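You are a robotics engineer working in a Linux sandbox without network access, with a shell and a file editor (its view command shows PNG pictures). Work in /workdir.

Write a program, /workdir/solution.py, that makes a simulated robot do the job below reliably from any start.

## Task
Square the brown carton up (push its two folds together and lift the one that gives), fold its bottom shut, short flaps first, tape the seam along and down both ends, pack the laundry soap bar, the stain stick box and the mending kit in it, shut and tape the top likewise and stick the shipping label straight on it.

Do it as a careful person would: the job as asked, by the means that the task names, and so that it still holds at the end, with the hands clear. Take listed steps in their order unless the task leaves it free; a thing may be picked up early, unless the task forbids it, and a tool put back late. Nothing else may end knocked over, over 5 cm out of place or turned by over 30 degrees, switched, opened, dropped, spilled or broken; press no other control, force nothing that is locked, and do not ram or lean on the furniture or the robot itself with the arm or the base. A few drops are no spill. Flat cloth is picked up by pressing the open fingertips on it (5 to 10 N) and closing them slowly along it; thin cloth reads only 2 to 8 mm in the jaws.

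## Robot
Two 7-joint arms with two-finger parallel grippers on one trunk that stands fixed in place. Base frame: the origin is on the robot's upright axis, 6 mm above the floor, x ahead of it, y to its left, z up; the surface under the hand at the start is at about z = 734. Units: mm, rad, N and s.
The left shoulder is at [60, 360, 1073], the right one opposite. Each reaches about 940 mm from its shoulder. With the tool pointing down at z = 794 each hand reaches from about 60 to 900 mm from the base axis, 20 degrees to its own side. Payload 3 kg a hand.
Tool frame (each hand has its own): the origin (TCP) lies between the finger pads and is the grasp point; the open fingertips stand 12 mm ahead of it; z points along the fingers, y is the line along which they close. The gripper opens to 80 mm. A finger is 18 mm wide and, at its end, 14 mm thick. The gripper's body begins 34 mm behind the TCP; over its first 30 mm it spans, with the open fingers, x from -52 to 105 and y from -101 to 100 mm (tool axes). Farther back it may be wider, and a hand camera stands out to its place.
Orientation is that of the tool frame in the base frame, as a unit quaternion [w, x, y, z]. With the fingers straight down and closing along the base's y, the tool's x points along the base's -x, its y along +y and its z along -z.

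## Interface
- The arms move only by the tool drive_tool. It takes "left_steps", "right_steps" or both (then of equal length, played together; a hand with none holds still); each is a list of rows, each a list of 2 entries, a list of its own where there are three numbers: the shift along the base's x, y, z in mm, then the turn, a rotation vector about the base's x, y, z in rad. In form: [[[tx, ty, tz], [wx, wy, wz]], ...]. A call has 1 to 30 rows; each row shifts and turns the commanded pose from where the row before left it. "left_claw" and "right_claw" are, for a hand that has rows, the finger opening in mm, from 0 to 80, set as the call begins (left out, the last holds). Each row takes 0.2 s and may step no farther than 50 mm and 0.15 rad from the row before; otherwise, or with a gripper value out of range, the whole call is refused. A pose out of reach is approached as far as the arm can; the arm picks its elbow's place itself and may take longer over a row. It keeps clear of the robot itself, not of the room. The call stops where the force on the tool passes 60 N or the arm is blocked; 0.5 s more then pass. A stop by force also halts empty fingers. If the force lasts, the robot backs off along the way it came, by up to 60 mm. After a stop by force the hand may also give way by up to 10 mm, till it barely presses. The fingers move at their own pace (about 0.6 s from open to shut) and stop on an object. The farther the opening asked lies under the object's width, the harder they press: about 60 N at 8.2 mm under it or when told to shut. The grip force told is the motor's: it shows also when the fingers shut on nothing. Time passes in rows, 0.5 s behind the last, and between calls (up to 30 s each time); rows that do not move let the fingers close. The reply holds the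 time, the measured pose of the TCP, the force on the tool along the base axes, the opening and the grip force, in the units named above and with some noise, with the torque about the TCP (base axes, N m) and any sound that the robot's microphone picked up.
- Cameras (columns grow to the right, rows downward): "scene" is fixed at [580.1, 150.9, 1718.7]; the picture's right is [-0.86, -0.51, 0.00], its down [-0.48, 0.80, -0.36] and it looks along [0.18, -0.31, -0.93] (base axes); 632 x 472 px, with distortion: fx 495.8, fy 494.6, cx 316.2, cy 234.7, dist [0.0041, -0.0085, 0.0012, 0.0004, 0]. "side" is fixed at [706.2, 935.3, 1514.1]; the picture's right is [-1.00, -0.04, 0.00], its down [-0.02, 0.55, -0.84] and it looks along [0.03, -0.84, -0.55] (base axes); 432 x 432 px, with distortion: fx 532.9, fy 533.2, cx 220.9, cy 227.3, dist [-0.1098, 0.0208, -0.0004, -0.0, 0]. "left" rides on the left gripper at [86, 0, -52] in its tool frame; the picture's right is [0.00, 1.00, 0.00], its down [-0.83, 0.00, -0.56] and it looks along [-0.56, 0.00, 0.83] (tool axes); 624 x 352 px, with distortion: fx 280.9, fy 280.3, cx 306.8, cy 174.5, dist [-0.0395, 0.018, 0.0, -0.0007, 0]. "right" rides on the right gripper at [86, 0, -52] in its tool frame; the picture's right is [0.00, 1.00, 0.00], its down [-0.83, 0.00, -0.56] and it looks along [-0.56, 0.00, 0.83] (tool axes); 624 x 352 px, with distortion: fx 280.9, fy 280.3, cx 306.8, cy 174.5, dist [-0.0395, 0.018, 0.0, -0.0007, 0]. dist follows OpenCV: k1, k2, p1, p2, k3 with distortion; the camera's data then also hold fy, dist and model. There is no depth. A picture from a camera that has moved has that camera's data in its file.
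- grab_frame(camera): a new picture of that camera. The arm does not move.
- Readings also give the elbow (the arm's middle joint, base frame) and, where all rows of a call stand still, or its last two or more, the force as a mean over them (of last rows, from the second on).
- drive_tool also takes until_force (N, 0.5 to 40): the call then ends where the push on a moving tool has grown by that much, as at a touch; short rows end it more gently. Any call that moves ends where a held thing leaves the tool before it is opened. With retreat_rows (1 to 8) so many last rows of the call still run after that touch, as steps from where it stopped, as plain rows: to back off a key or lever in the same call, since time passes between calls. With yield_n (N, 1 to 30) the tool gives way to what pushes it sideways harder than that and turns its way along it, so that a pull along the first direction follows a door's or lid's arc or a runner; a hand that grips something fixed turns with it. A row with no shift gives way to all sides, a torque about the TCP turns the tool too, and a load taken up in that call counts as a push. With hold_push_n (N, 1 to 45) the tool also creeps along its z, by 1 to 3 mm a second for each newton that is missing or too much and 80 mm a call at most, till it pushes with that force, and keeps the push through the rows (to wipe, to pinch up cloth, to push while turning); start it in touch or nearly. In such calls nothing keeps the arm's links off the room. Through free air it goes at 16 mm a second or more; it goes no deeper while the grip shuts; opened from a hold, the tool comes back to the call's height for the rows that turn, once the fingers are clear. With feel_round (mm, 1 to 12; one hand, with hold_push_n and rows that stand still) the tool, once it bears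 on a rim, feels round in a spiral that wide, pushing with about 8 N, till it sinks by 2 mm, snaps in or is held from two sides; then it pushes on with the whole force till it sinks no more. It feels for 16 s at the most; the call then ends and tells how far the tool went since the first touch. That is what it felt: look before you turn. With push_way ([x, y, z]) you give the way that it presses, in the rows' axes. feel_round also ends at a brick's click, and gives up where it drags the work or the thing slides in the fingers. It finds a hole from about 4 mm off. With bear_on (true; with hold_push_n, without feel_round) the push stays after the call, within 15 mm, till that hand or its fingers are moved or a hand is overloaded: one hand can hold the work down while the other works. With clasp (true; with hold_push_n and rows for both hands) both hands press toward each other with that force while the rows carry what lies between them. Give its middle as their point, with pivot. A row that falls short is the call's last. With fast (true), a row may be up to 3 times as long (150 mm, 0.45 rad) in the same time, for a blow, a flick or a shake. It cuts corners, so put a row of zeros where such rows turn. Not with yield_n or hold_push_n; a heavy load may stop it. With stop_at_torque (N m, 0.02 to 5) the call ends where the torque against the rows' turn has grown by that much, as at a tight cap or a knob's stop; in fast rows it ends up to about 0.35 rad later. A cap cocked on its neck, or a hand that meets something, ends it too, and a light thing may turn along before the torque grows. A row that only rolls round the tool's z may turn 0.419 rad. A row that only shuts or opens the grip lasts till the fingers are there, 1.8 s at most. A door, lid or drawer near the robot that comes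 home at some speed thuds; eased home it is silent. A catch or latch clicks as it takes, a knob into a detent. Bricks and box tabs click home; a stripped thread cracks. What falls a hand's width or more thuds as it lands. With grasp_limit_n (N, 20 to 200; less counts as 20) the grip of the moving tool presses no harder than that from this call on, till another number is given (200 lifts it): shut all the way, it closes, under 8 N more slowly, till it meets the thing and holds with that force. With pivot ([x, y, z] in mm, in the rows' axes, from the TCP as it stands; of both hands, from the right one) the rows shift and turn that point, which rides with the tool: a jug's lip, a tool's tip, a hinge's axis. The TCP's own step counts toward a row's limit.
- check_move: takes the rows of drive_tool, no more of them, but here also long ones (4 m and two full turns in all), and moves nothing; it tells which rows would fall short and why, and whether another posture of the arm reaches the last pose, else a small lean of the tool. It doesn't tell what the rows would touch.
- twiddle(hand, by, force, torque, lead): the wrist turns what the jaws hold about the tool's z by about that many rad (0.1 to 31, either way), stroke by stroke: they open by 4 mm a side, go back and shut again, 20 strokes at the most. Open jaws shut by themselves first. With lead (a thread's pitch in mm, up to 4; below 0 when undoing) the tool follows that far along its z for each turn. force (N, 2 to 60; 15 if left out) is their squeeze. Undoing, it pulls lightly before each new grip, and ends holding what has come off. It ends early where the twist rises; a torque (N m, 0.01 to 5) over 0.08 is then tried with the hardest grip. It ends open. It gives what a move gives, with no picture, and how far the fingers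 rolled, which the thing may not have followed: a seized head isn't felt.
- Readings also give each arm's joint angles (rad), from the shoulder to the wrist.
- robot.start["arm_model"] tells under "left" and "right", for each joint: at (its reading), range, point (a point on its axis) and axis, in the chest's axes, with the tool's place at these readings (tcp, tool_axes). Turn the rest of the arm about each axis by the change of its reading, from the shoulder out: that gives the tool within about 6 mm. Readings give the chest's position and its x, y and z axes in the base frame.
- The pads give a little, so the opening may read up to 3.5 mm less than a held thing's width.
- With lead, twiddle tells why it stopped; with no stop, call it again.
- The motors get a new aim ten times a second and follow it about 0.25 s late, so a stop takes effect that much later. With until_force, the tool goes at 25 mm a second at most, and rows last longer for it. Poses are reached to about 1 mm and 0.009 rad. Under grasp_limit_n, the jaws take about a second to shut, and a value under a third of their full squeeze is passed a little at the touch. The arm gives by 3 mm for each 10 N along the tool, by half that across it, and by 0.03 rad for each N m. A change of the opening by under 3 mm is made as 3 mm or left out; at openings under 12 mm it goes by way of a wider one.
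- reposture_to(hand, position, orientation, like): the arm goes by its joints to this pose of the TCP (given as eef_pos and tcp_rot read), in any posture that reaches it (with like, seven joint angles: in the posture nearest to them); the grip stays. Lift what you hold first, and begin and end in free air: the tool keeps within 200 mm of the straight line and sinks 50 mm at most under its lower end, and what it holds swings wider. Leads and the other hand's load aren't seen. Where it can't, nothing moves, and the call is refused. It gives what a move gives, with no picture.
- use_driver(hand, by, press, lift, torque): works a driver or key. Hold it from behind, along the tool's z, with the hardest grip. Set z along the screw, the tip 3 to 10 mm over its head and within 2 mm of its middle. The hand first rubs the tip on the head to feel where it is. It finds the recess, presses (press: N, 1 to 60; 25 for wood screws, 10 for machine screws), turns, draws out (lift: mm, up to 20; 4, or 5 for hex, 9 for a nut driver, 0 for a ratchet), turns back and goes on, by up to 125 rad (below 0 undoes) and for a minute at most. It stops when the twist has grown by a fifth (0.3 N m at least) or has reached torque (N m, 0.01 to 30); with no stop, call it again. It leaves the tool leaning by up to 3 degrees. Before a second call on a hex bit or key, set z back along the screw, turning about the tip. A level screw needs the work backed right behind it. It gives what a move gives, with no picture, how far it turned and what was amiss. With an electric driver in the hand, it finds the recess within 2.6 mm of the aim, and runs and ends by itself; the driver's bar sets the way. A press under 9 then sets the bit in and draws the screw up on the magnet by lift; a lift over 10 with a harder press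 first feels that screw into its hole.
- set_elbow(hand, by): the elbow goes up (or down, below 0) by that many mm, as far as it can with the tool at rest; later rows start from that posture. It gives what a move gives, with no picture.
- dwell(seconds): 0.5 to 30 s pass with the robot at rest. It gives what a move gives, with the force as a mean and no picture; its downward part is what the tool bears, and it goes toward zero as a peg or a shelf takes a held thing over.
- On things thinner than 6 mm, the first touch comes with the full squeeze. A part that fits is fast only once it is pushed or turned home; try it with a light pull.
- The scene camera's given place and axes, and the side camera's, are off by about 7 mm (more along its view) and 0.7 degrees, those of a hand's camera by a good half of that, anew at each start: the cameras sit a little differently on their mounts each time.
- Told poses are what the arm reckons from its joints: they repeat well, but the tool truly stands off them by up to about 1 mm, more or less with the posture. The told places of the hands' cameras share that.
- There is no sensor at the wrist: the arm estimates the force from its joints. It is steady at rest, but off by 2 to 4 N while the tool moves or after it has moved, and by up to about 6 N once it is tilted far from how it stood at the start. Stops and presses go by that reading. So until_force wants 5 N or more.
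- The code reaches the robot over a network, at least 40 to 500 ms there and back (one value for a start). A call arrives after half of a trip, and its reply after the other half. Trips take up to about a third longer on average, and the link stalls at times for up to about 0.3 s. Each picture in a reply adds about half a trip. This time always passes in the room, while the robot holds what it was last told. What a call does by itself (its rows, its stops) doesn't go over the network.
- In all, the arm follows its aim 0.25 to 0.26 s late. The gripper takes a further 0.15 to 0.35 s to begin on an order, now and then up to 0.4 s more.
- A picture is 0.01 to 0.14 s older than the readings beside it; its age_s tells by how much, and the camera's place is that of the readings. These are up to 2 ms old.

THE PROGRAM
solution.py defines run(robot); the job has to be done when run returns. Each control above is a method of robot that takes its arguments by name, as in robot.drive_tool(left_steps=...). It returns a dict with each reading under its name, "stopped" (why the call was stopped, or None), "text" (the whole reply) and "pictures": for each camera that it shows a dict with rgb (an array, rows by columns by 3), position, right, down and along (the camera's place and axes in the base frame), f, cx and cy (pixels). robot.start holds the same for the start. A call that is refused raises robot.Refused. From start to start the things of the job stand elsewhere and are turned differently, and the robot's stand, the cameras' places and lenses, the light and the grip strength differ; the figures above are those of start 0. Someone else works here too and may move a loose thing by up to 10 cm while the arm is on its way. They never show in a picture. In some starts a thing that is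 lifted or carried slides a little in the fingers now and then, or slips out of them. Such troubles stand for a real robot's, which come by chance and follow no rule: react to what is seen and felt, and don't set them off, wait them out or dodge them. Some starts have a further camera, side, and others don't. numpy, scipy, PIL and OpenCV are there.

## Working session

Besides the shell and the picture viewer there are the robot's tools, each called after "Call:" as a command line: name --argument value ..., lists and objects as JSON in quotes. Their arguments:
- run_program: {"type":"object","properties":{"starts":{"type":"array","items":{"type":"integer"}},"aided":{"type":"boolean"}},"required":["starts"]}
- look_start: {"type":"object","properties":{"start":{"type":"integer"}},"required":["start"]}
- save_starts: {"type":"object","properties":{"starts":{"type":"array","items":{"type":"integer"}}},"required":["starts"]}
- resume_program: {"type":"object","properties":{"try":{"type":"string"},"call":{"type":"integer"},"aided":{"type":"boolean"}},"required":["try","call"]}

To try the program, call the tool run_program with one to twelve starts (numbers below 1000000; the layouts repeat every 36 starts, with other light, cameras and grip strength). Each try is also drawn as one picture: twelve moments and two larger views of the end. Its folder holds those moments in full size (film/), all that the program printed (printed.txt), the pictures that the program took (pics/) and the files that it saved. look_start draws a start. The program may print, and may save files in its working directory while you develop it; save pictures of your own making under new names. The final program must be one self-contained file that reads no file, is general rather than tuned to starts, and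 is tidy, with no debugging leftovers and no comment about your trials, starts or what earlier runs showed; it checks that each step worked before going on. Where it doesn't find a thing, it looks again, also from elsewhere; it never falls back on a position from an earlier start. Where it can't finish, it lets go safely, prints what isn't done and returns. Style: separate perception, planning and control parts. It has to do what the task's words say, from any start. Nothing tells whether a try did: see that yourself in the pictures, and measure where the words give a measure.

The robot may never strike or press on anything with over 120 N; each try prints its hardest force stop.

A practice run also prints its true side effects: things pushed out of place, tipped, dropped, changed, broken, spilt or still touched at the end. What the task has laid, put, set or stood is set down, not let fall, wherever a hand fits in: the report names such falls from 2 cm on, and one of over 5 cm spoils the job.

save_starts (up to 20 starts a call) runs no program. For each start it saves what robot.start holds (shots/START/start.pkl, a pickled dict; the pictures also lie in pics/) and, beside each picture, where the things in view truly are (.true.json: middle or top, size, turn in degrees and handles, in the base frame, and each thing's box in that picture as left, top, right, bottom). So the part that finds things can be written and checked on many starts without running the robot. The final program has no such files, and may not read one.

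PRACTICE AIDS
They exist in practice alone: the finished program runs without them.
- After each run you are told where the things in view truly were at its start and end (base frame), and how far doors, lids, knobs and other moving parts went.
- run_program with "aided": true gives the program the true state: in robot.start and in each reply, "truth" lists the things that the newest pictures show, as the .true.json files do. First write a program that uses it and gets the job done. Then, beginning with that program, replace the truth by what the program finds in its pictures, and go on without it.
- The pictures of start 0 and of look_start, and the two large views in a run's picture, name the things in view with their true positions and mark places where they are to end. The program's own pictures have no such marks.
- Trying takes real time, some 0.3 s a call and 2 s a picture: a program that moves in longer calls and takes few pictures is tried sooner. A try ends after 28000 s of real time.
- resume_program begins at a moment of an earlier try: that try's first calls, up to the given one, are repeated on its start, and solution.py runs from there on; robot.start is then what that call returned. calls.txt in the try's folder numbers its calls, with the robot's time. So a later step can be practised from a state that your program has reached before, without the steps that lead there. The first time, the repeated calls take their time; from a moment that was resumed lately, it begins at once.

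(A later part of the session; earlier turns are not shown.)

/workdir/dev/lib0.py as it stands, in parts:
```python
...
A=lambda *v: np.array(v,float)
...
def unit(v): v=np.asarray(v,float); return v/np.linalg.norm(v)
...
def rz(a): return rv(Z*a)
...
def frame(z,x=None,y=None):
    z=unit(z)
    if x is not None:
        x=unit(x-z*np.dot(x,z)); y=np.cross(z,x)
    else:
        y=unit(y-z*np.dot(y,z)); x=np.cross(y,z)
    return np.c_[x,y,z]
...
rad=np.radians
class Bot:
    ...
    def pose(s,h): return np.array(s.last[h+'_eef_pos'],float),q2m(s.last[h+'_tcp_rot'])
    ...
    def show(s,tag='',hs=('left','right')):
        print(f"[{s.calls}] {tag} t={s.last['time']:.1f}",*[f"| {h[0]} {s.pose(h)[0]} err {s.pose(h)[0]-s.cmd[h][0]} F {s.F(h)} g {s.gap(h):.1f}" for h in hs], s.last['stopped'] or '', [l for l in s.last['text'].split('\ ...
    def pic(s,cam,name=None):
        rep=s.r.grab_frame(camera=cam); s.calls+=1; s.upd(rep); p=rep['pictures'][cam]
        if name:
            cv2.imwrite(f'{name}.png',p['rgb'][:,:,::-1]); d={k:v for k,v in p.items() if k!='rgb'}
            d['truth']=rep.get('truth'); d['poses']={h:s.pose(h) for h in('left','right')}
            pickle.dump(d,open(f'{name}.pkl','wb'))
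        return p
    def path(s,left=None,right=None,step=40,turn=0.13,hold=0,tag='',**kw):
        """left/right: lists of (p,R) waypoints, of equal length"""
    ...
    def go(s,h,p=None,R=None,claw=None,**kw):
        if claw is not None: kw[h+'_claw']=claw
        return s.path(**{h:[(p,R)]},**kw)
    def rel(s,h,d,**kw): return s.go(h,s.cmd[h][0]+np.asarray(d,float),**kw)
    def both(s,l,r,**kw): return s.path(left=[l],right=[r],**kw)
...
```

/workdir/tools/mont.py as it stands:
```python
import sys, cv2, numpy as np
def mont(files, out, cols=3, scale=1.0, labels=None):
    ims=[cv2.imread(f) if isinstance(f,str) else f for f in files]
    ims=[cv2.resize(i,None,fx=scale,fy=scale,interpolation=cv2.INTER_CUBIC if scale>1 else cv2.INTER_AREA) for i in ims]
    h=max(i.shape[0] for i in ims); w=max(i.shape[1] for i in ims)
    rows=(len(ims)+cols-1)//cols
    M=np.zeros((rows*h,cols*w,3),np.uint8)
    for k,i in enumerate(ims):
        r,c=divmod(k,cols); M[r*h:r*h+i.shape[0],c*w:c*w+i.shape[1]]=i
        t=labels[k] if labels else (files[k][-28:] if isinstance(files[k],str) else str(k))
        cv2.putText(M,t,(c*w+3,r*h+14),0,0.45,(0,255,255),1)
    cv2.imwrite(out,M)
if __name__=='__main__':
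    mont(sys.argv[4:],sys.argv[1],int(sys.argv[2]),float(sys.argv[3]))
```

View /workdir/v/a.png

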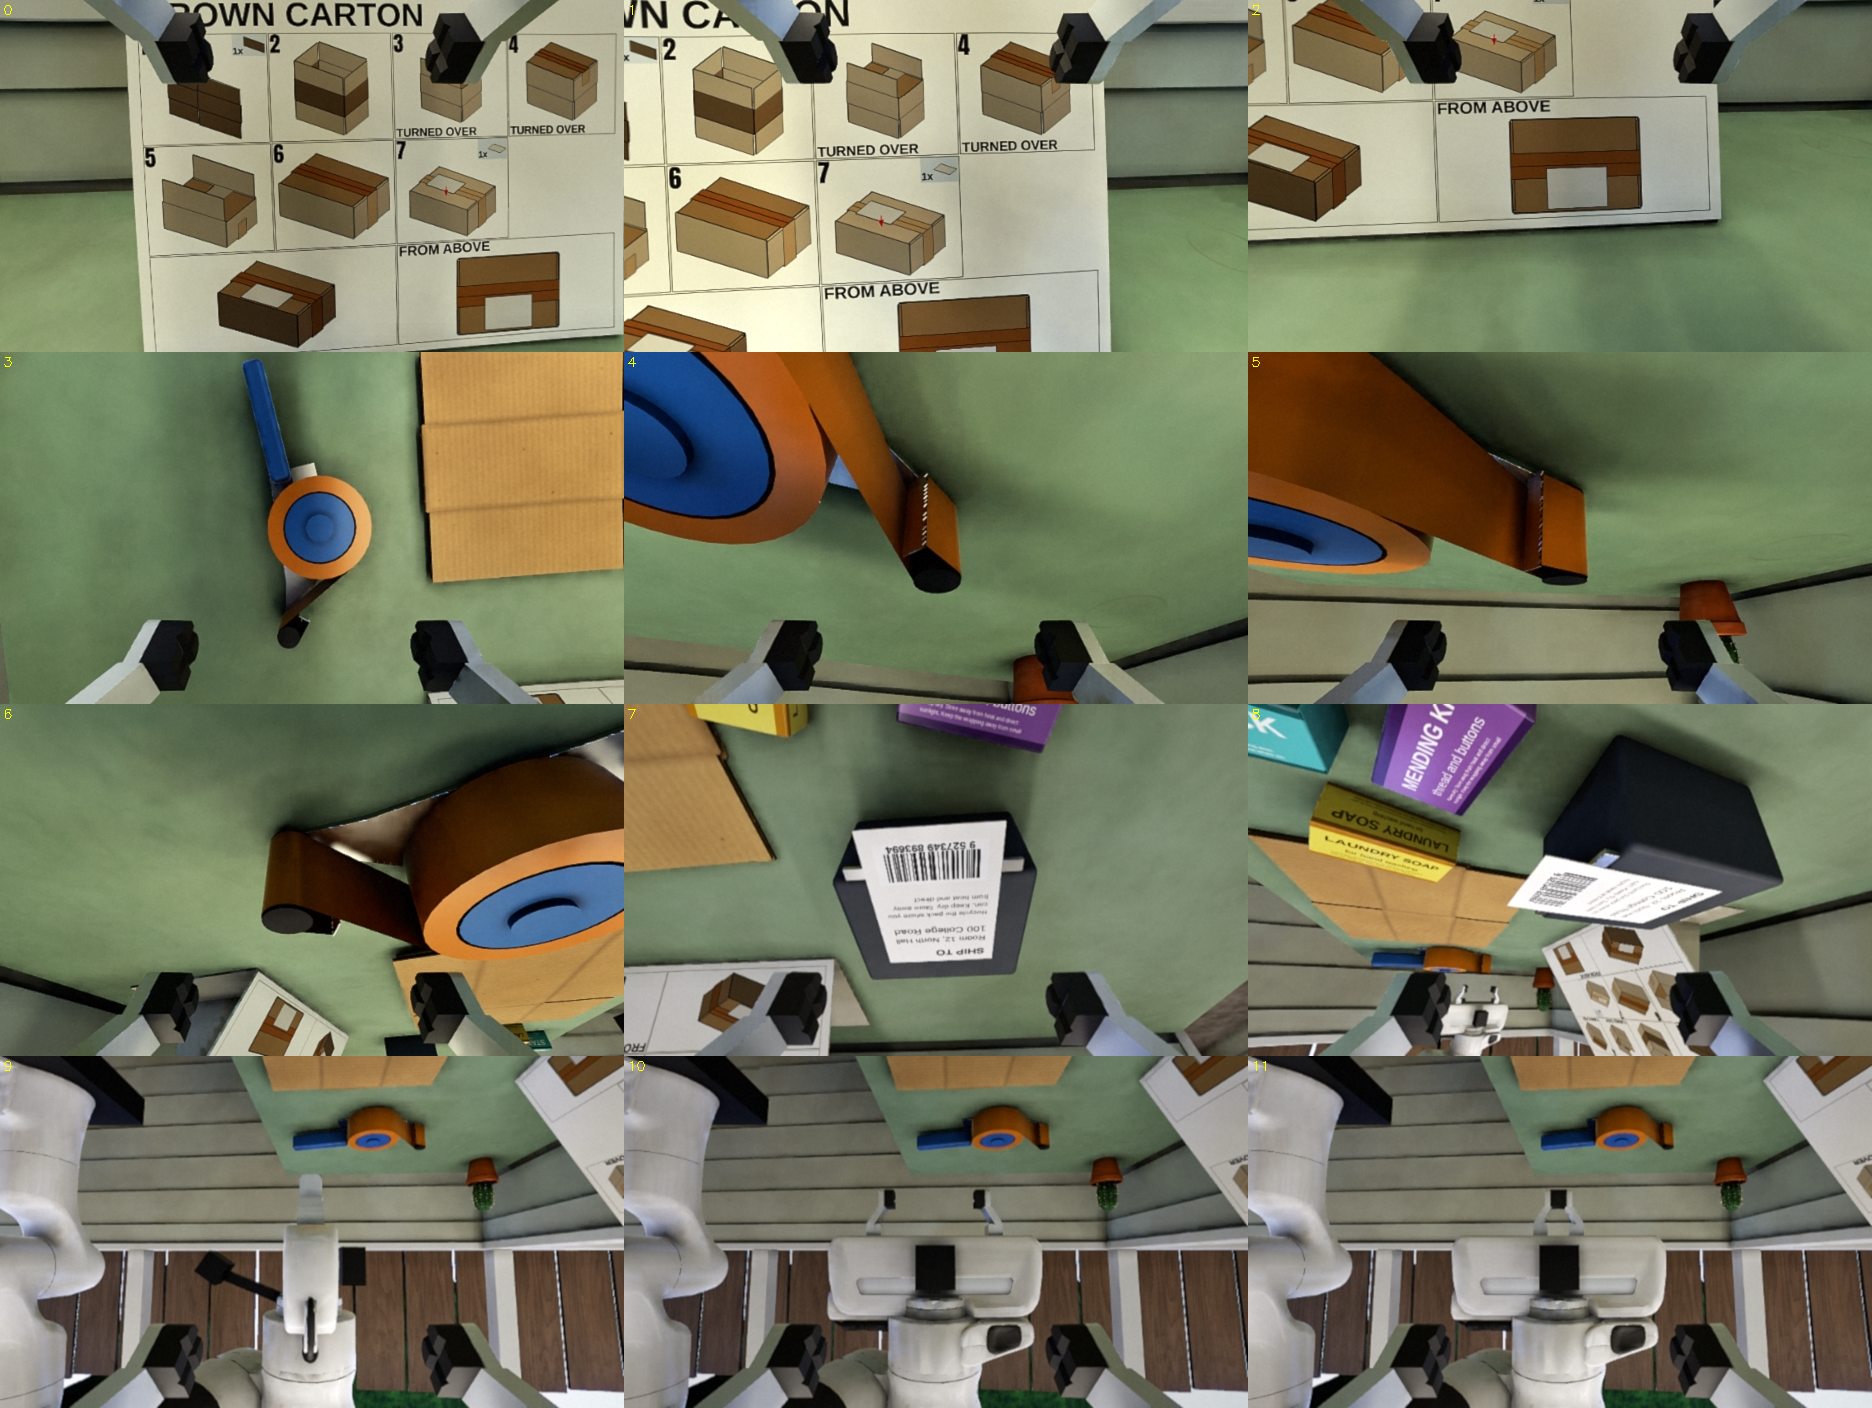

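```bash
cd /workdir; cat >> dev/lib0.py <<'E'
def angles(b):
    o={}
    for n,t in b.T.items():
        if 'now' in t: o[''.join(w[0] for w in n.split()[2:]).replace('f','',0)]=t['now']
    c=b.T['brown carton']
    print('     ',c['centre'],c['yaw'],c['tilt'],' '.join(f'{k}={o[k]:.0f}' for k in sorted(o,key=lambda k:k[1:]+k[0])))
class Fr:
    def __init__(s,o,R): s.o=np.asarray(o,float); s.R=R
    def __call__(s,*v): return s.o+s.R@np.asarray(v[0] if len(v)==1 else v,float)
    def d(s,*v): return s.R@np.asarray(v[0] if len(v)==1 else v,float)
    def inv(s,p): return (np.asarray(p,float)-s.o)@s.R
    def tip(s,p,z,x=None,y=None):
        R=s.R@frame(A(*z),None if x is None else A(*x),None if y is None else A(*y)); return s(p)-12*R[:,2],R
def cframe(b):
    c=b.T['brown carton']; return Fr(A(c['centre'][0],c['centre'][1],c['centre'][2]-2),rz(rad(c['yaw']+90)))
E
cat > dev/e2.py <<'E'
def run(robot):
    b=Bot(robot); W=cframe(b); angles(b)
    L=lambda y,z: W.tip((0,y,z),(0,0,-1),x=(0,1,0))
    R=lambda y,z: W.tip((0,y,z),(0,0,-1),x=(0,-1,0))
    b.both(L(137,120),R(-310,120),left_claw=45,right_claw=45)
    b.both(L(137,15),R(-310,15))
    b.both(L(137,1.5),R(-310,2),step=5)
    b.go('left',*L(130,1.5),step=4)
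    b.pic('left','l0'); b.pic('right','r0')
    b.go('right',*R(-290,2),until_force=6,step=2); angles(b)
    y0=W.inv(b.pose('right')[0])[1]; print(y0)
    r=170
    for a0,a1 in [(2,8),(8,15),(15,30),(30,45)]:
        b.path(right=[R(y0+1+r-r*np.cos(rad(a)),2+r*(np.sin(rad(a))-np.sin(rad(2)))) for a in np.linspace(a0,a1,7)[1:]],hold=2,tag=str(a1)); angles(b)
        b.show()
    b.pic('side','s1'); angles(b); b.pic('left','l1'); b.pic('right','r1')
    b.rel('left',W.d(0,10,0),step=3); angles(b)
    b.rel('left',W.d(0,60,200)); angles(b)
    for a0,a1 in [(45,60),(60,75),(75,90),(90,105)]:
        b.path(right=[R(y0+1+r-r*np.cos(rad(a)),2+r*(np.sin(rad(a))-np.sin(rad(2)))) for a in np.linspace(a0,a1,7)[1:]],hold=2,tag=str(a1)); angles(b)
    b.pic('side','s2'); angles(b)
    b.rel('right',W.d(0,-100,0),step=8); angles(b)
    b.pic('side','s3'); angles(b)
E
./mk dev/e2.py
```

```text
(no output)
```

Call:
run_program --starts '[2]' --aided true

```text
start 2: the program ran to its end; ended at 33 s after 23 calls; force stops 0; side effects: none; picture: runs/005_start2/film.png
truly, at the start (base frame, mm): brown carton middle [602.0, -132.0, 735.0], turned -84.0 degrees; laundry soap bar middle [576.0, 73.0, 750.0], turned 175.0 degrees; brown carton inside top [557.0, -137.0, 821.0], turned -84.0 degrees; stain stick box middle [439.0, 116.0, 751.0], turned -74.0 degrees; mending kit middle [608.0, 188.0, 747.0], turned -167.0 degrees; shipping label middle [728.0, 148.0, 808.0], turned -100.0 degrees; brown carton back wall middle [618.0, -301.0, 744.0], turned to 178.0 degrees (shut 90.0, open 0.0); brown carton back top flap middle [712.0, -292.0, 744.0], turned to 0.0 degrees (shut 90.0, open 0.0); brown carton right wall middle [622.0, -336.0, 738.0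], turned to 2.0 degrees (shut 90.0, open 0.0); brown carton back bottom flap middle [525.0, -310.0, 744.0], turned to 0.0 degrees (shut 90.0, open 0.0); brown carton right top flap middle [711.0, -327.0, 738.0], turned to -0.0 degrees (shut 90.0, open 0.0); brown carton right bottom flap middle [532.0, -345.0, 738.0], turned to -0.0 degrees (shut 90.0, open 0.0); brown carton left wall middle [598.0, -97.0, 741.0], turned to 2.0 degrees (shut 90.0, open 0.0); brown carton front top flap middle [695.0, -123.0, 735.0], turned to 0.0 degrees (shut 90.0, open 0.0); brown carton left top flap middle [688.0, -88.0, 741.0], turned to 0.0 degrees (shut 90.0, open 0.0); brown carton front bottom flap middle [508.0, -141.0, 735.0], turned to 0.0 degrees (shut 90.0, open 0.0)
truly, at the end (base frame, mm): brown carton middle [597.0, -81.0, 735.0], turned -84.0 degrees; laundry soap bar middle [576.0, 73.0, 750.0], turned 175.0 degrees; brown carton inside top [552.0, -86.0, 821.0], turned -84.0 degrees; stain stick box middle [439.0, 116.0, 751.0], turned -74.0 degrees; brown carton right wall middle [620.0, -285.0, 738.0], turned to 2.0 degrees (shut 90.0, open 0.0); brown carton back wall middle [616.0, -250.0, 744.0], turned to 178.0 degrees (shut 90.0, open 0.0); brown carton right bottom flap middle [530.0, -295.0, 738.0], turned to 0.8 degrees (shut 90.0, open 0.0); brown carton right top flap middle [709.0, -275.0, 738.0], turned to 0.1 degrees (shut 90.0, open 0.0); brown carton back bottom flap middle [522.0, -260.0, 745.0], turned to -0.6 degrees (shut 90.0, open 0.0); brown carton back top flap middle [709.0, -239.0, 745.0], turned to -0.3 degrees (shut 90.0, open 0.0); brown carton left wall middle [593.0, -46.0, 741.0], turned to 2.0 degrees (shut 90.0, open 0.0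); brown carton left top flap middle [682.0, -36.0, 742.0], turned to -0.3 degrees (shut 90.0, open 0.0); brown carton left bottom flap middle [503.0, -56.0, 742.0], turned to -0.7 degrees (shut 90.0, open 0.0); label feeder middle [754.0, 144.0, 770.0], turned -100.0 degrees; blue tape gun middle [752.0, -485.0, 762.0], turned 3.0 degrees; brown carton front top flap middle [690.0, -71.0, 735.0], turned to 0.7 degrees (shut 90.0, open 0.0)
truly, parts that move: brown carton back wall turns from 90 (shut) to 0 (open) degrees: 178 at the start, 177.9 to 178 on the way, 178 at the end; brown carton back top flap turns from 90 (shut) to 0 (open) degrees: 0 at the start, -0.3 to 0 on the way, -0.3 at the end; brown carton right wall turns from 90 (shut) to 0 (open) degrees: 2 at the start, 2 to 2.1 on the way, 2 at the end; brown carton back bottom flap turns from 90 (shut) to 0 (open) degrees: 0 at the start, -0.6 to 0 on the way, -0.6 at the end; brown carton right top flap turns from 90 (shut) to 0 (open) degrees: -0 at the start, -0 to 0.1 on the way, 0.1 at the end; brown carton right bottom flap turns from 90 (shut) to 0 (open) degrees: -0 at the start, -0 to 0.8 on the way, 0.8 at the end; brown carton left wall turns from 90 (shut) to 0 (open) degrees: 2 at the start, 2 to 2.1 on the way, 2 at the end; brown carton front top flap turns from 90 (shut) to 0 (open) degrees: 0 at the start, 0 to 0.7 on the way, 0.7 at the end
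.2 | r [ 631.9 -423.2  785.1] err [-0.4 -2.5  0. ] F [ 1.3 -8.4 -1. ] g 45.0  
[10] 30 t=15.5 | r [ 631.2 -411.6  827.8] err [ 0.6 -7.8  1.7] F [  1.  -18.2   4.2] g 45.0  
      [602.0, -121.0, 758.0] -85.0 11 bbf=0 fbf=0 lbf=0 rbf=-0 btf=0 ftf=0 ltf=0 rtf=-0 bw=178 lw=2 rw=2
[10]  t=15.5 | l [590.    5.2 746.8] err [1.6 7.9 0.3] F [-2.6 16.5  1.7] g 45.2 | r [ 631.2 -411.6  827.8] err [ 0.6 -7.8  1.7] F [  1.  -18.2   4.2] g 45.0  
[11] 45 t=17.7 | r [ 630.2 -393.8  867.9] err [  2.5 -16.9   6.6] F [  4.3 -38.4   9.4] g 45.0  
      [602.0, -111.0, 770.0] -85.0 17 bbf=0 fbf=0 lbf=0 rbf=-0 btf=0 ftf=0 ltf=0 rtf=-0 bw=178 lw=2 rw=2
[11]  t=17.7 | l [590.6  12.7 746.8] err [ 2.2 15.4  0.3] F [-5.6 32.   4.1] g 45.2 | r [ 630.2 -393.8  867.9] err [  2.5 -16.9   6.6] F [  4.3 -38.4   9.4] g 45.0  
      [602.0, -111.0, 770.0] -85.0 17 bbf=0 fbf=0 lbf=0 rbf=-0 btf=0 ftf=0 ltf=0 rtf=-0 bw=178 lw=2 rw=2
[15]  t=19.3 | l [589.4  18.2 746.8] err [ 2.  11.   0.3] F [-1.7 22.5  4.4] g 45.2  
      [601.0, -106.0, 769.0] -85.0 17 bbf=0 fbf=0 lbf=0 rbf=-0 btf=0 ftf=0 ltf=0 rtf=-0 bw=178 lw=2 rw=2
   NOTE ['heard: thud']
[16]  t=21.1 | l [581.5  67.9 946.9] err [0.4 1.  0.4] F [-0.6 -0.7 -2.7] g 45.0  
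      [597.0, -81.0, 735.0] -84.0 0 bbf=-1 fbf=0 lbf=-1 rbf=1 btf=-0 ftf=0 ltf=-0 rtf=0 bw=178 lw=2 rw=2
[17] 60 t=23.2 | r [ 624.4 -342.   888.3] err [ 0.3 -0.1  0. ] F [-0.6 -0.5  0.3] g 45.0  
      [597.0, -81.0, 735.0] -84.0 0 bbf=-1 fbf=0 lbf=-1 rbf=1 btf=-0 ftf=0 ltf=-0 rtf=0 bw=178 lw=2 rw=2
[18] 75 t=25.4 | r [ 619.8 -301.   905.1] err [ 0.   0.1 -0.2] F [-0.8 -2.7  1.4] g 45.0  
      [597.0, -81.0, 735.0] -84.0 0 bbf=-1 fbf=0 lbf=-1 rbf=1 btf=-0 ftf=0 ltf=-0 rtf=0 bw=178 lw=2 rw=2
[19] 90 t=27.6 | r [ 614.8 -256.9  910.7] err [-0.4  0.5 -0.4] F [ 0.5 -0.1  2.1] g 45.0  
      [597.0, -81.0, 735.0] -84.0 0 bbf=-1 fbf=0 lbf=-1 rbf=1 btf=-0 ftf=0 ltf=-0 rtf=0 bw=178 lw=2 rw=2
[20] 105 t=29.7 | r [ 610.3 -213.3  905.4] err [-0.3  0.3  0.1] F [-0.1 -2.3  3. ] g 45.0  
      [597.0, -81.0, 735.0] -84.0 0 bbf=-1 fbf=0 lbf=-1 rbf=1 btf=-0 ftf=1 ltf=-0 rtf=0 bw=178 lw=2 rw=2
      [597.0, -81.0, 735.0] -84.0 0 bbf=-1 fbf=0 lbf=-1 rbf=1 btf=-0 ftf=1 ltf=-0 rtf=0 bw=178 lw=2 rw=2
[22]  t=33.0 | r [ 621. -314.  905.] err [-0.  -0.9 -0.3] F [-1.3  1.3  2. ] g 45.0  
      [597.0, -81.0, 735.0] -84.0 0 bbf=-1 fbf=0 lbf=-1 rbf=1 btf=-0 ftf=1 ltf=-0 rtf=0 bw=178 lw=2 rw=2
      [597.0, -81.0, 735.0] -84.0 0 bbf=-1 fbf=0 lbf=-1 rbf=1 btf=-0 ftf=1 ltf=-0 rtf=0 bw=178 lw=2 rw=2
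```

```bash
cd /workdir/runs/005_start2; head -22 printed.txt | cut -c1-220; python3 ../../tools/mont.py ../../v/a.png 3 1 l0.png r0.png s1.png l1.png r1.png film/06*
```

```text
      [602.0, -132.0, 735.0] -84.0 0 bbf=0 fbf=0 rbf=-0 btf=0 ftf=0 ltf=0 rtf=-0 bw=178 lw=2 rw=2
[1]  t=3.2 | l [587.9   3.7 865.1] err [ 0.2 -0.5  0.1] F [-0.4  0.9 -1.3] g 45.0 | r [ 634.5 -440.5  864.9] err [ 0.1 -0.2 -0.1] F [-1.5 -0.4  0.4] g 45.0  
[2]  t=4.3 | l [588.6   3.8 760.4] err [ 0.9 -0.4  0.4] F [ 0.4 -1.1 -1.5] g 45.0 | r [ 634.7 -440.2  759.9] err [ 0.3  0.1 -0.1] F [-1.7 -0.1 -0.2] g 45.0  
[3]  t=5.5 | l [588.1   4.2 747.2] err [ 0.4 -0.   0.7] F [-1.1 -0.1 -0.9] g 45.0 | r [ 634.4 -440.3  746.2] err [-0.   0.  -0.8] F [-0.5  0.4  2.7] g 45.0  
[4]  t=6.5 | l [588.9  -3.1 747.2] err [ 0.5 -0.4  0.7] F [-0.8 -0.8 -0.3] g 45.0  
[7]  t=9.1 | r [ 633.4 -427.4  747. ] err [ 1.1 -7.   0. ] F [-0.8 -3.   1.6] g 45.0 stopped in row 9 (right hand): the force on the tool changed by as much as was asked; the commanded pose now lies on the row's line, as
      [602.0, -130.0, 735.0] -84.0 0 bbf=0 fbf=0 lbf=0 rbf=-0 btf=0 ftf=0 ltf=0 rtf=-0 bw=178 lw=2 rw=2
-297.0639616383922
[8] 8 t=11.2 | r [ 632.7 -426.1  763.8] err [-0.1 -1.3 -0.9] F [ 1.2 -3.2  0.7] g 45.0  
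      [602.0, -129.0, 739.0] -84.0 2 bbf=0 fbf=0 lbf=0 rbf=-0 btf=0 ftf=0 ltf=0 rtf=-0 bw=178 lw=2 rw=2
[8]  t=11.2 | l [589.2  -1.2 747.3] err [0.8 1.5 0.8] F [-2.1  2.7 -0.9] g 45.0 | r [ 632.7 -426.1  763.8] err [-0.1 -1.3 -0.9] F [ 1.2 -3.2  0.7] g 45.0  
[9] 15 t=13.4 | r [ 631.9 -423.2  785.1] err [-0.4 -2.5  0. ] F [ 1.3 -8.4 -1. ] g 45.0  
      [601.0, -127.0, 746.0] -84.0 5 bbf=0 fbf=0 lbf=0 rbf=-0 btf=0 ftf=0 ltf=0 rtf=-0 bw=178 lw=2 rw=2
[9]  t=13.4 | l [589.4   0.6 746.9] err [1.  3.3 0.4] F [-3.3  5.4  0.2] g 45.2 | r [ 631.9 -423.2  785.1] err [-0.4 -2.5  0. ] F [ 1.3 -8.4 -1. ] g 45.0  
[10] 30 t=15.5 | r [ 631.2 -411.6  827.8] err [ 0.6 -7.8  1.7] F [  1.  -18.2   4.2] g 45.0  
      [602.0, -121.0, 758.0] -85.0 11 bbf=0 fbf=0 lbf=0 rbf=-0 btf=0 ftf=0 ltf=0 rtf=-0 bw=178 lw=2 rw=2
[10]  t=15.5 | l [590.    5.2 746.8] err [1.6 7.9 0.3] F [-2.6 16.5  1.7] g 45.2 | r [ 631.2 -411.6  827.8] err [ 0.6 -7.8  1.7] F [  1.  -18.2   4.2] g 45.0  
[11] 45 t=17.7 | r [ 630.2 -393.8  867.9] err [  2.5 -16.9   6.6] F [  4.3 -38.4   9.4] g 45.0  
      [602.0, -111.0, 770.0] -85.0 17 bbf=0 fbf=0 lbf=0 rbf=-0 btf=0 ftf=0 ltf=0 rtf=-0 bw=178 lw=2 rw=2
[11]  t=17.7 | l [590.6  12.7 746.8] err [ 2.2 15.4  0.3] F [-5.6 32.   4.1] g 45.2 | r [ 630.2 -393.8  867.9] err [  2.5 -16.9   6.6] F [  4.3 -38.4   9.4] g 45.0  
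      [602.0, -111.0, 770.0] -85.0 17 bbf=0 fbf=0 lbf=0 rbf=-0 btf=0 ftf=0 ltf=0 rtf=-0 bw=178 lw=2 rw=2
[15]  t=19.3 | l [589.4  18.2 746.8] err [ 2.  11.   0.3] F [-1.7 22.5  4.4] g 45.2  
```

View /workdir/v/a.png

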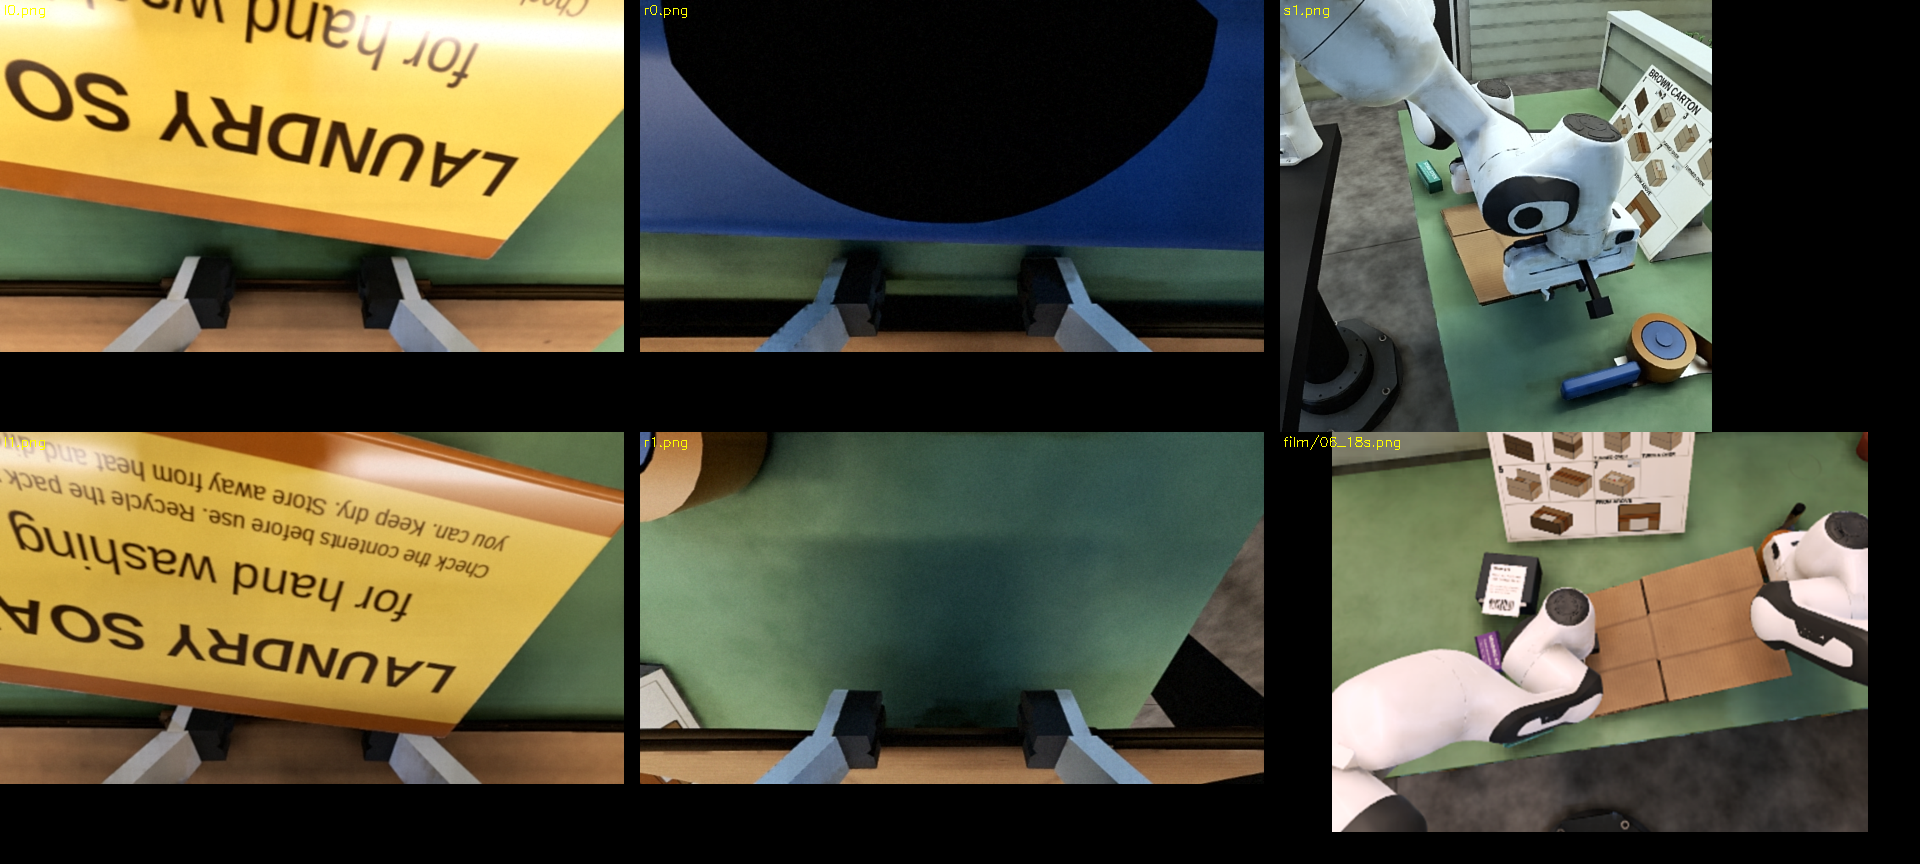

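```bash
cd /workdir; cat > dev/e2.py <<'E'
def run(robot):
    b=Bot(robot); W=cframe(b); angles(b)
    def L(y,z,t):
        t=rad(t); zz=A(0,-np.sin(t),-np.cos(t)); xx=A(0,-np.cos(t),np.sin(t)); return W.tip(A(0,y,z)-9*xx,zz,x=xx)
    def R(y,z,t):
        t=rad(t); zz=A(0,np.sin(t),-np.cos(t)); xx=A(0,np.cos(t),np.sin(t)); return W.tip(A(0,y,z)-9*xx,zz,x=xx)
    b.both(L(127,120,8),R(-297,120,15),left_claw=45,right_claw=45)
    for tl,zl,tr,zr in [(8,3,15,8),(8,3,15,10),(15,5,15,6)]:
        print('VAR',tl,zl,tr,zr)
        b.both(L(127,15,tl),R(-297,20,tr),tag=None)
        b.both(L(127,zl,tl),R(-297,zr,tr),step=5)
        for c in (0,2,4,7,10):
            b.both(L(120-c,zl,tl),R(-290+c,zr,tr),step=2,hold=2,tag=f'c{c}'); 
        angles(b)
        for dz in (2,4,7,10,15):
            b.both(L(120-c,zl,tl),R(-290+c,zr+dz,tr),step=1,hold=2,tag=f'dz{dz}'); angles(b)
        if b.T['brown carton right wall']['now']>5: break
        b.both(L(120-c,zl,tl),R(-290+c,zr,tr),step=5,tag=None)
        b.both(L(127,zl,tl),R(-297,zr,tr),step=5,tag=None)
    b.pic('side','s1')
E
./mk dev/e2.py
```

```text
(no output)
```

Call:
run_program --starts '[2]' --aided true

```text
start 2: the program ran to its end; ended at 21 s after 14 calls; force stops 0; side effects: parcel is still touched; parcel right is still touched; parcel back is still touched; parcel left is still touched; picture: runs/006_start2/film.png
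truly, at the start (base frame, mm): brown carton middle [602.0, -132.0, 735.0], turned -84.0 degrees; laundry soap bar middle [576.0, 73.0, 750.0], turned 175.0 degrees; brown carton inside top [557.0, -137.0, 821.0], turned -84.0 degrees; stain stick box middle [439.0, 116.0, 751.0], turned -74.0 degrees; mending kit middle [608.0, 188.0, 747.0], turned -167.0 degrees; shipping label middle [728.0, 148.0, 808.0], turned -100.0 degrees; brown carton back wall middle [618.0, -301.0, 744.0], turned to 178.0 degrees (shut 90.0, open 0.0); brown carton back top flap middle [712.0, -292.0, 744.0], turned to 0.0 degrees (shut 90.0, open 0.0); brown carton right wall middle [622.0, -336.0, 738.0], turned to 2.0 degrees (shut 90.0, open 0.0); brown carton back bottom flap middle [525.0, -310.0, 744.0], turned to 0.0 degrees (shut 90.0, open 0.0); brown carton right top flap middle [711.0, -327.0, 738.0], turned to -0.0 degrees (shut 90.0, open 0.0); brown carton right bottom flap middle [532.0, -345.0, 738.0], turned to -0.0 degrees (shut 90.0, open 0.0); brown carton left wall middle [598.0, -97.0, 741.0], turned to 2.0 degrees (shut 90.0, open 0.0); brown carton front top flap middle [695.0, -123.0, 735.0], turned to 0.0 degrees (shut 90.0, open 0.0); brown carton left top flap middle [688.0, -88.0, 741.0], turned to 0.0 degrees (shut 90.0, open 0.0); brown carton front bottom flap middle [508.0, -141.0, 735.0], turned to 0.0 degrees (shut 90.0, open 0.0)
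truly, at the end (base frame, mm): brown carton middle [604.0, -132.0, 735.0], turned -84.0 degrees; laundry soap bar middle [576.0, 73.0, 750.0], turned 175.0 degrees; brown carton inside top [559.0, -137.0, 821.0], turned -84.0 degrees; stain stick box middle [439.0, 116.0, 751.0], turned -74.0 degrees; mending kit middle [608.0, 188.0, 747.0], turned -167.0 degrees; shipping label middle [728.0, 148.0, 808.0], turned -100.0 degrees; brown carton left wall middle [600.0, -96.0, 749.0], turned to 6.9 degrees (shut 90.0, open 0.0); brown carton left top flap middle [689.0, -87.0, 749.0], turned to 0.0 degrees (shut 90.0, open 0.0); brown carton left bottom flap middle [510.0, -106.0, 749.0], turned to 0.0 degrees (shut 90.0, open 0.0); brown carton back wall middle [621.0, -300.0, 759.0], turned to 173.2 degrees (shut 90.0, open 0.0); brown carton right bottom flap middle [535.0, -345.0, 745.0], turned to -0.0 degrees (shut 90.0, open 0.0); blue tape gun middle [752.0, -485.0, 762.0], turned 3.0 degrees; brown carton front top flap middle [697.0, -122.0, 735.0], turned to 0.0 degrees (shut 90.0, open 0.0); brown carton back bottom flap middle [528.0, -310.0, 759.0], turned to 0.0 degrees (shut 90.0, open 0.0); brown carton front bottom flap middle [510.0, -142.0, 735.0], turned to 0.0 degrees (shut 90.0, open 0.0); brown carton back top flap middle [714.0, -290.0, 759.0], turned to 0.0 degrees (shut 90.0, open 0.0)
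truly, parts that move: brown carton back wall turns from 90 (shut) to 0 (open) degrees: 178 at the start, 173.2 to 178 on the way, 173.2 at the end; brown carton back top flap turns from 90 (shut) to 0 (open) degrees: 0 at the start, 0 to 0 on the way, 0 at the end; brown carton right wall turns from 90 (shut) to 0 (open) degrees: 2 at the start, 2 to 6.8 on the way, 6.8 at the end; brown carton back bottom flap turns from 90 (shut) to 0 (open) degrees: 0 at the start, 0 to 0 on the way, 0 at the end; brown carton right top flap turns from 90 (shut) to 0 (open) degrees: -0 at the start, -0 to -0 on the way, -0 at the end; brown carton right bottom flap turns from 90 (shut) to 0 (open) degrees: -0 at the start, -0 to -0 on the way, -0 at the end; brown carton left wall turns from 90 (shut) to 0 (open) degrees: 2 at the start, 2 to 6.9 on the way, 6.9 at the end; brown carton front top flap turns from 90 (shut) to 0 (open) degrees: 0 at the start, 0 to 0 on the way, 0 at the end
-0.5 -3.5] g 45.0 | r [ 634.  -438.9  862.1] err [-0.3  0.2 -0.2] F [-1.7  1.   0.5] g 45.0  
VAR 8 3 15 8
[3]  t=5.9 | l [588.1   4.8 747.5] err [ 0.5 -0.   0.9] F [ 0.8 -1.4 -1.9] g 45.0 | r [ 634.9 -439.2  749.6] err [ 0.6 -0.1 -0.7] F [-1.2  1.   2.6] g 45.0  
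[4] c0 t=7.7 | l [589.1  -1.1 747.3] err [0.7 1.  0.7] F [-1.1 -0.7 -1.1] g 45.0 | r [ 633.5 -432.   750.3] err [-0.   0.1  0. ] F [ 0.6 -3.4  0.6] g 45.0  
[5] c2 t=8.8 | l [589.1  -2.  747.3] err [0.5 2.1 0.7] F [-1.4  1.8 -0.5] g 45.0 | r [ 633.8 -431.5  750.5] err [ 0.5 -1.3  0.2] F [ 0.5 -6.1  0.4] g 45.0  
[6] c4 t=10.2 | l [589.4  -2.3 747.3] err [0.6 3.8 0.7] F [-2.1  5.7  0.6] g 45.0 | r [ 633.8 -431.5  750.7] err [ 0.7 -3.3  0.4] F [ 0.5 -9.1  1.4] g 45.0  
[7] c7 t=11.5 | l [590.3  -3.  747.4] err [1.2 6.1 0.8] F [-2.8 11.3  1.8] g 45.0 | r [ 633.8 -432.1  750.9] err [ 1.  -6.9  0.6] F [  1.1 -13.8   1.9] g 45.0  
[8] c10 t=12.9 | l [591.1  -3.2 747.2] err [1.7 8.9 0.6] F [-3.3 16.6  2.8] g 45.0 | r [ 632.8 -432.1  751.8] err [ 0.3 -9.9  1.5] F [  1.5 -19.3   0.3] g 45.0  
      [603.0, -132.0, 735.0] -84.0 0 bbf=0 fbf=0 lbf=0 rbf=-0 btf=0 ftf=0 ltf=0 rtf=-0 bw=178 lw=2 rw=2
[9] dz2 t=14.4 | l [591.1  -3.  747.2] err [1.7 9.1 0.6] F [-3.4 16.8  2.7] g 45.0 | r [ 633.2 -431.9  753.2] err [ 0.7 -9.7  0.9] F [  1.2 -18.8   0.4] g 45.0  
      [603.0, -132.0, 735.0] -84.0 0 bbf=0 fbf=0 lbf=0 rbf=-0 btf=0 ftf=0 ltf=0 rtf=-0 bw=177 lw=3 rw=3
[10] dz4 t=15.7 | l [591.2  -2.9 747.1] err [1.8 9.2 0.5] F [-3.1 16.9  2.8] g 45.0 | r [ 633.6 -431.7  755.3] err [ 1.1 -9.5  1. ] F [ -0.2 -18.1   0.7] g 45.0  
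      [603.0, -132.0, 735.0] -84.0 0 bbf=0 fbf=0 lbf=0 rbf=-0 btf=0 ftf=0 ltf=0 rtf=-0 bw=177 lw=3 rw=3
[11] dz7 t=17.3 | l [591.3  -2.9 747.1] err [1.9 9.2 0.5] F [-3.  16.7  2.6] g 45.0 | r [ 633.  -431.2  758. ] err [ 0.5 -9.   0.7] F [ -0.8 -17.2   1.6] g 45.0  
      [603.0, -132.0, 735.0] -84.0 0 bbf=0 fbf=0 lbf=0 rbf=-0 btf=0 ftf=0 ltf=0 rtf=-0 bw=176 lw=4 rw=4
[12] dz10 t=18.8 | l [591.3  -2.9 747.1] err [1.9 9.2 0.5] F [-3.  16.7  2.6] g 45.0 | r [ 632.8 -431.2  761.4] err [ 0.3 -9.   1.1] F [  0.1 -18.    0.8] g 45.0  
      [604.0, -132.0, 735.0] -84.0 0 bbf=0 fbf=0 lbf=0 rbf=-0 btf=0 ftf=0 ltf=0 rtf=-0 bw=175 lw=5 rw=5
[13] dz15 t=20.8 | l [591.3  -3.  747.1] err [1.9 9.1 0.5] F [-2.8 16.6  2.4] g 45.0 | r [ 633.  -430.6  766.3] err [ 0.5 -8.4  1. ] F [  1.5 -17.2   0.3] g 45.0  
      [604.0, -132.0, 735.0] -84.0 0 bbf=0 fbf=0 lbf=0 rbf=-0 btf=0 ftf=0 ltf=0 rtf=-0 bw=173 lw=7 rw=7
```

```bash
cd /workdir; cat > dev/e2.py <<'E'
def run(robot):
    b=Bot(robot); W=cframe(b); angles(b)
    def L(y,z,t):
        t=rad(t); zz=A(0,-np.sin(t),-np.cos(t)); xx=A(0,-np.cos(t),np.sin(t)); return W.tip(A(0,y,z)-9*xx,zz,x=xx)
    def R(y,z,t):
        t=rad(t); zz=A(0,np.sin(t),-np.cos(t)); xx=A(0,np.cos(t),np.sin(t)); return W.tip(A(0,y,z)-9*xx,zz,x=xx)
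    b.both(L(127,120,8),R(-297,120,15),left_claw=45,right_claw=45)
    tl,zl,tr,zr=(8,3,15,8)
    b.both(L(127,15,tl),R(-297,20,tr),tag=None)
    b.both(L(127,zl,tl),R(-297,zr,tr),step=5)
    b.both(L(110,zl,tl),R(-280,zr,tr),step=3)
    def st(a,c):
        t=np.clip(a-10,8,42); a=rad(a); d=unit(A(240+170*np.cos(a),170*np.sin(a)))
        return L(120-c,1+17*np.sin(rad(t))-(2*np.sin(rad(t-8))),t),R(-120-170*np.cos(a)-4*np.sin(a)+c*d[0],2+170*np.sin(a)-c*d[1]*.7,15+np.degrees(a)*.3)
    def arc(a0,a1,c0,c1):
        n=int(abs(a1-a0)/2.5)+2
        P=[st(a,c) for a,c in zip(np.linspace(a0,a1,n)[1:],np.linspace(c0,c1,n)[1:])]
        b.path(left=[p[0] for p in P],right=[p[1] for p in P],hold=2,tag=str(a1)); angles(b)
    arc(2,15,10,6); arc(15,30,6,2); arc(30,45,2,2); 
    arc(45,35,2,2); arc(35,45,2,2)
    arc(45,60,2,2); b.pic('side','s1'); b.pic('left','l1');  arc(60,70,2,2)
    b.rel('left',W.d(0,8,0),step=2); angles(b)
    b.rel('left',W.d(0,20,30),step=4); angles(b)
    b.rel('left',W.d(0,100,150)); angles(b)
    b.pic('side','s2')
    for a in (80,90,100,110,120):
        b.go('right',*st(a,2)[1],step=8,hold=2); angles(b)
    b.pic('side','s3')
    b.rel('right',W.d(0,-100,50),step=5); angles(b)
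    b.r.dwell(seconds=10);b.pic('side','s4'); angles(b)
E
./mk dev/e2.py
```

```text
(no output)
```

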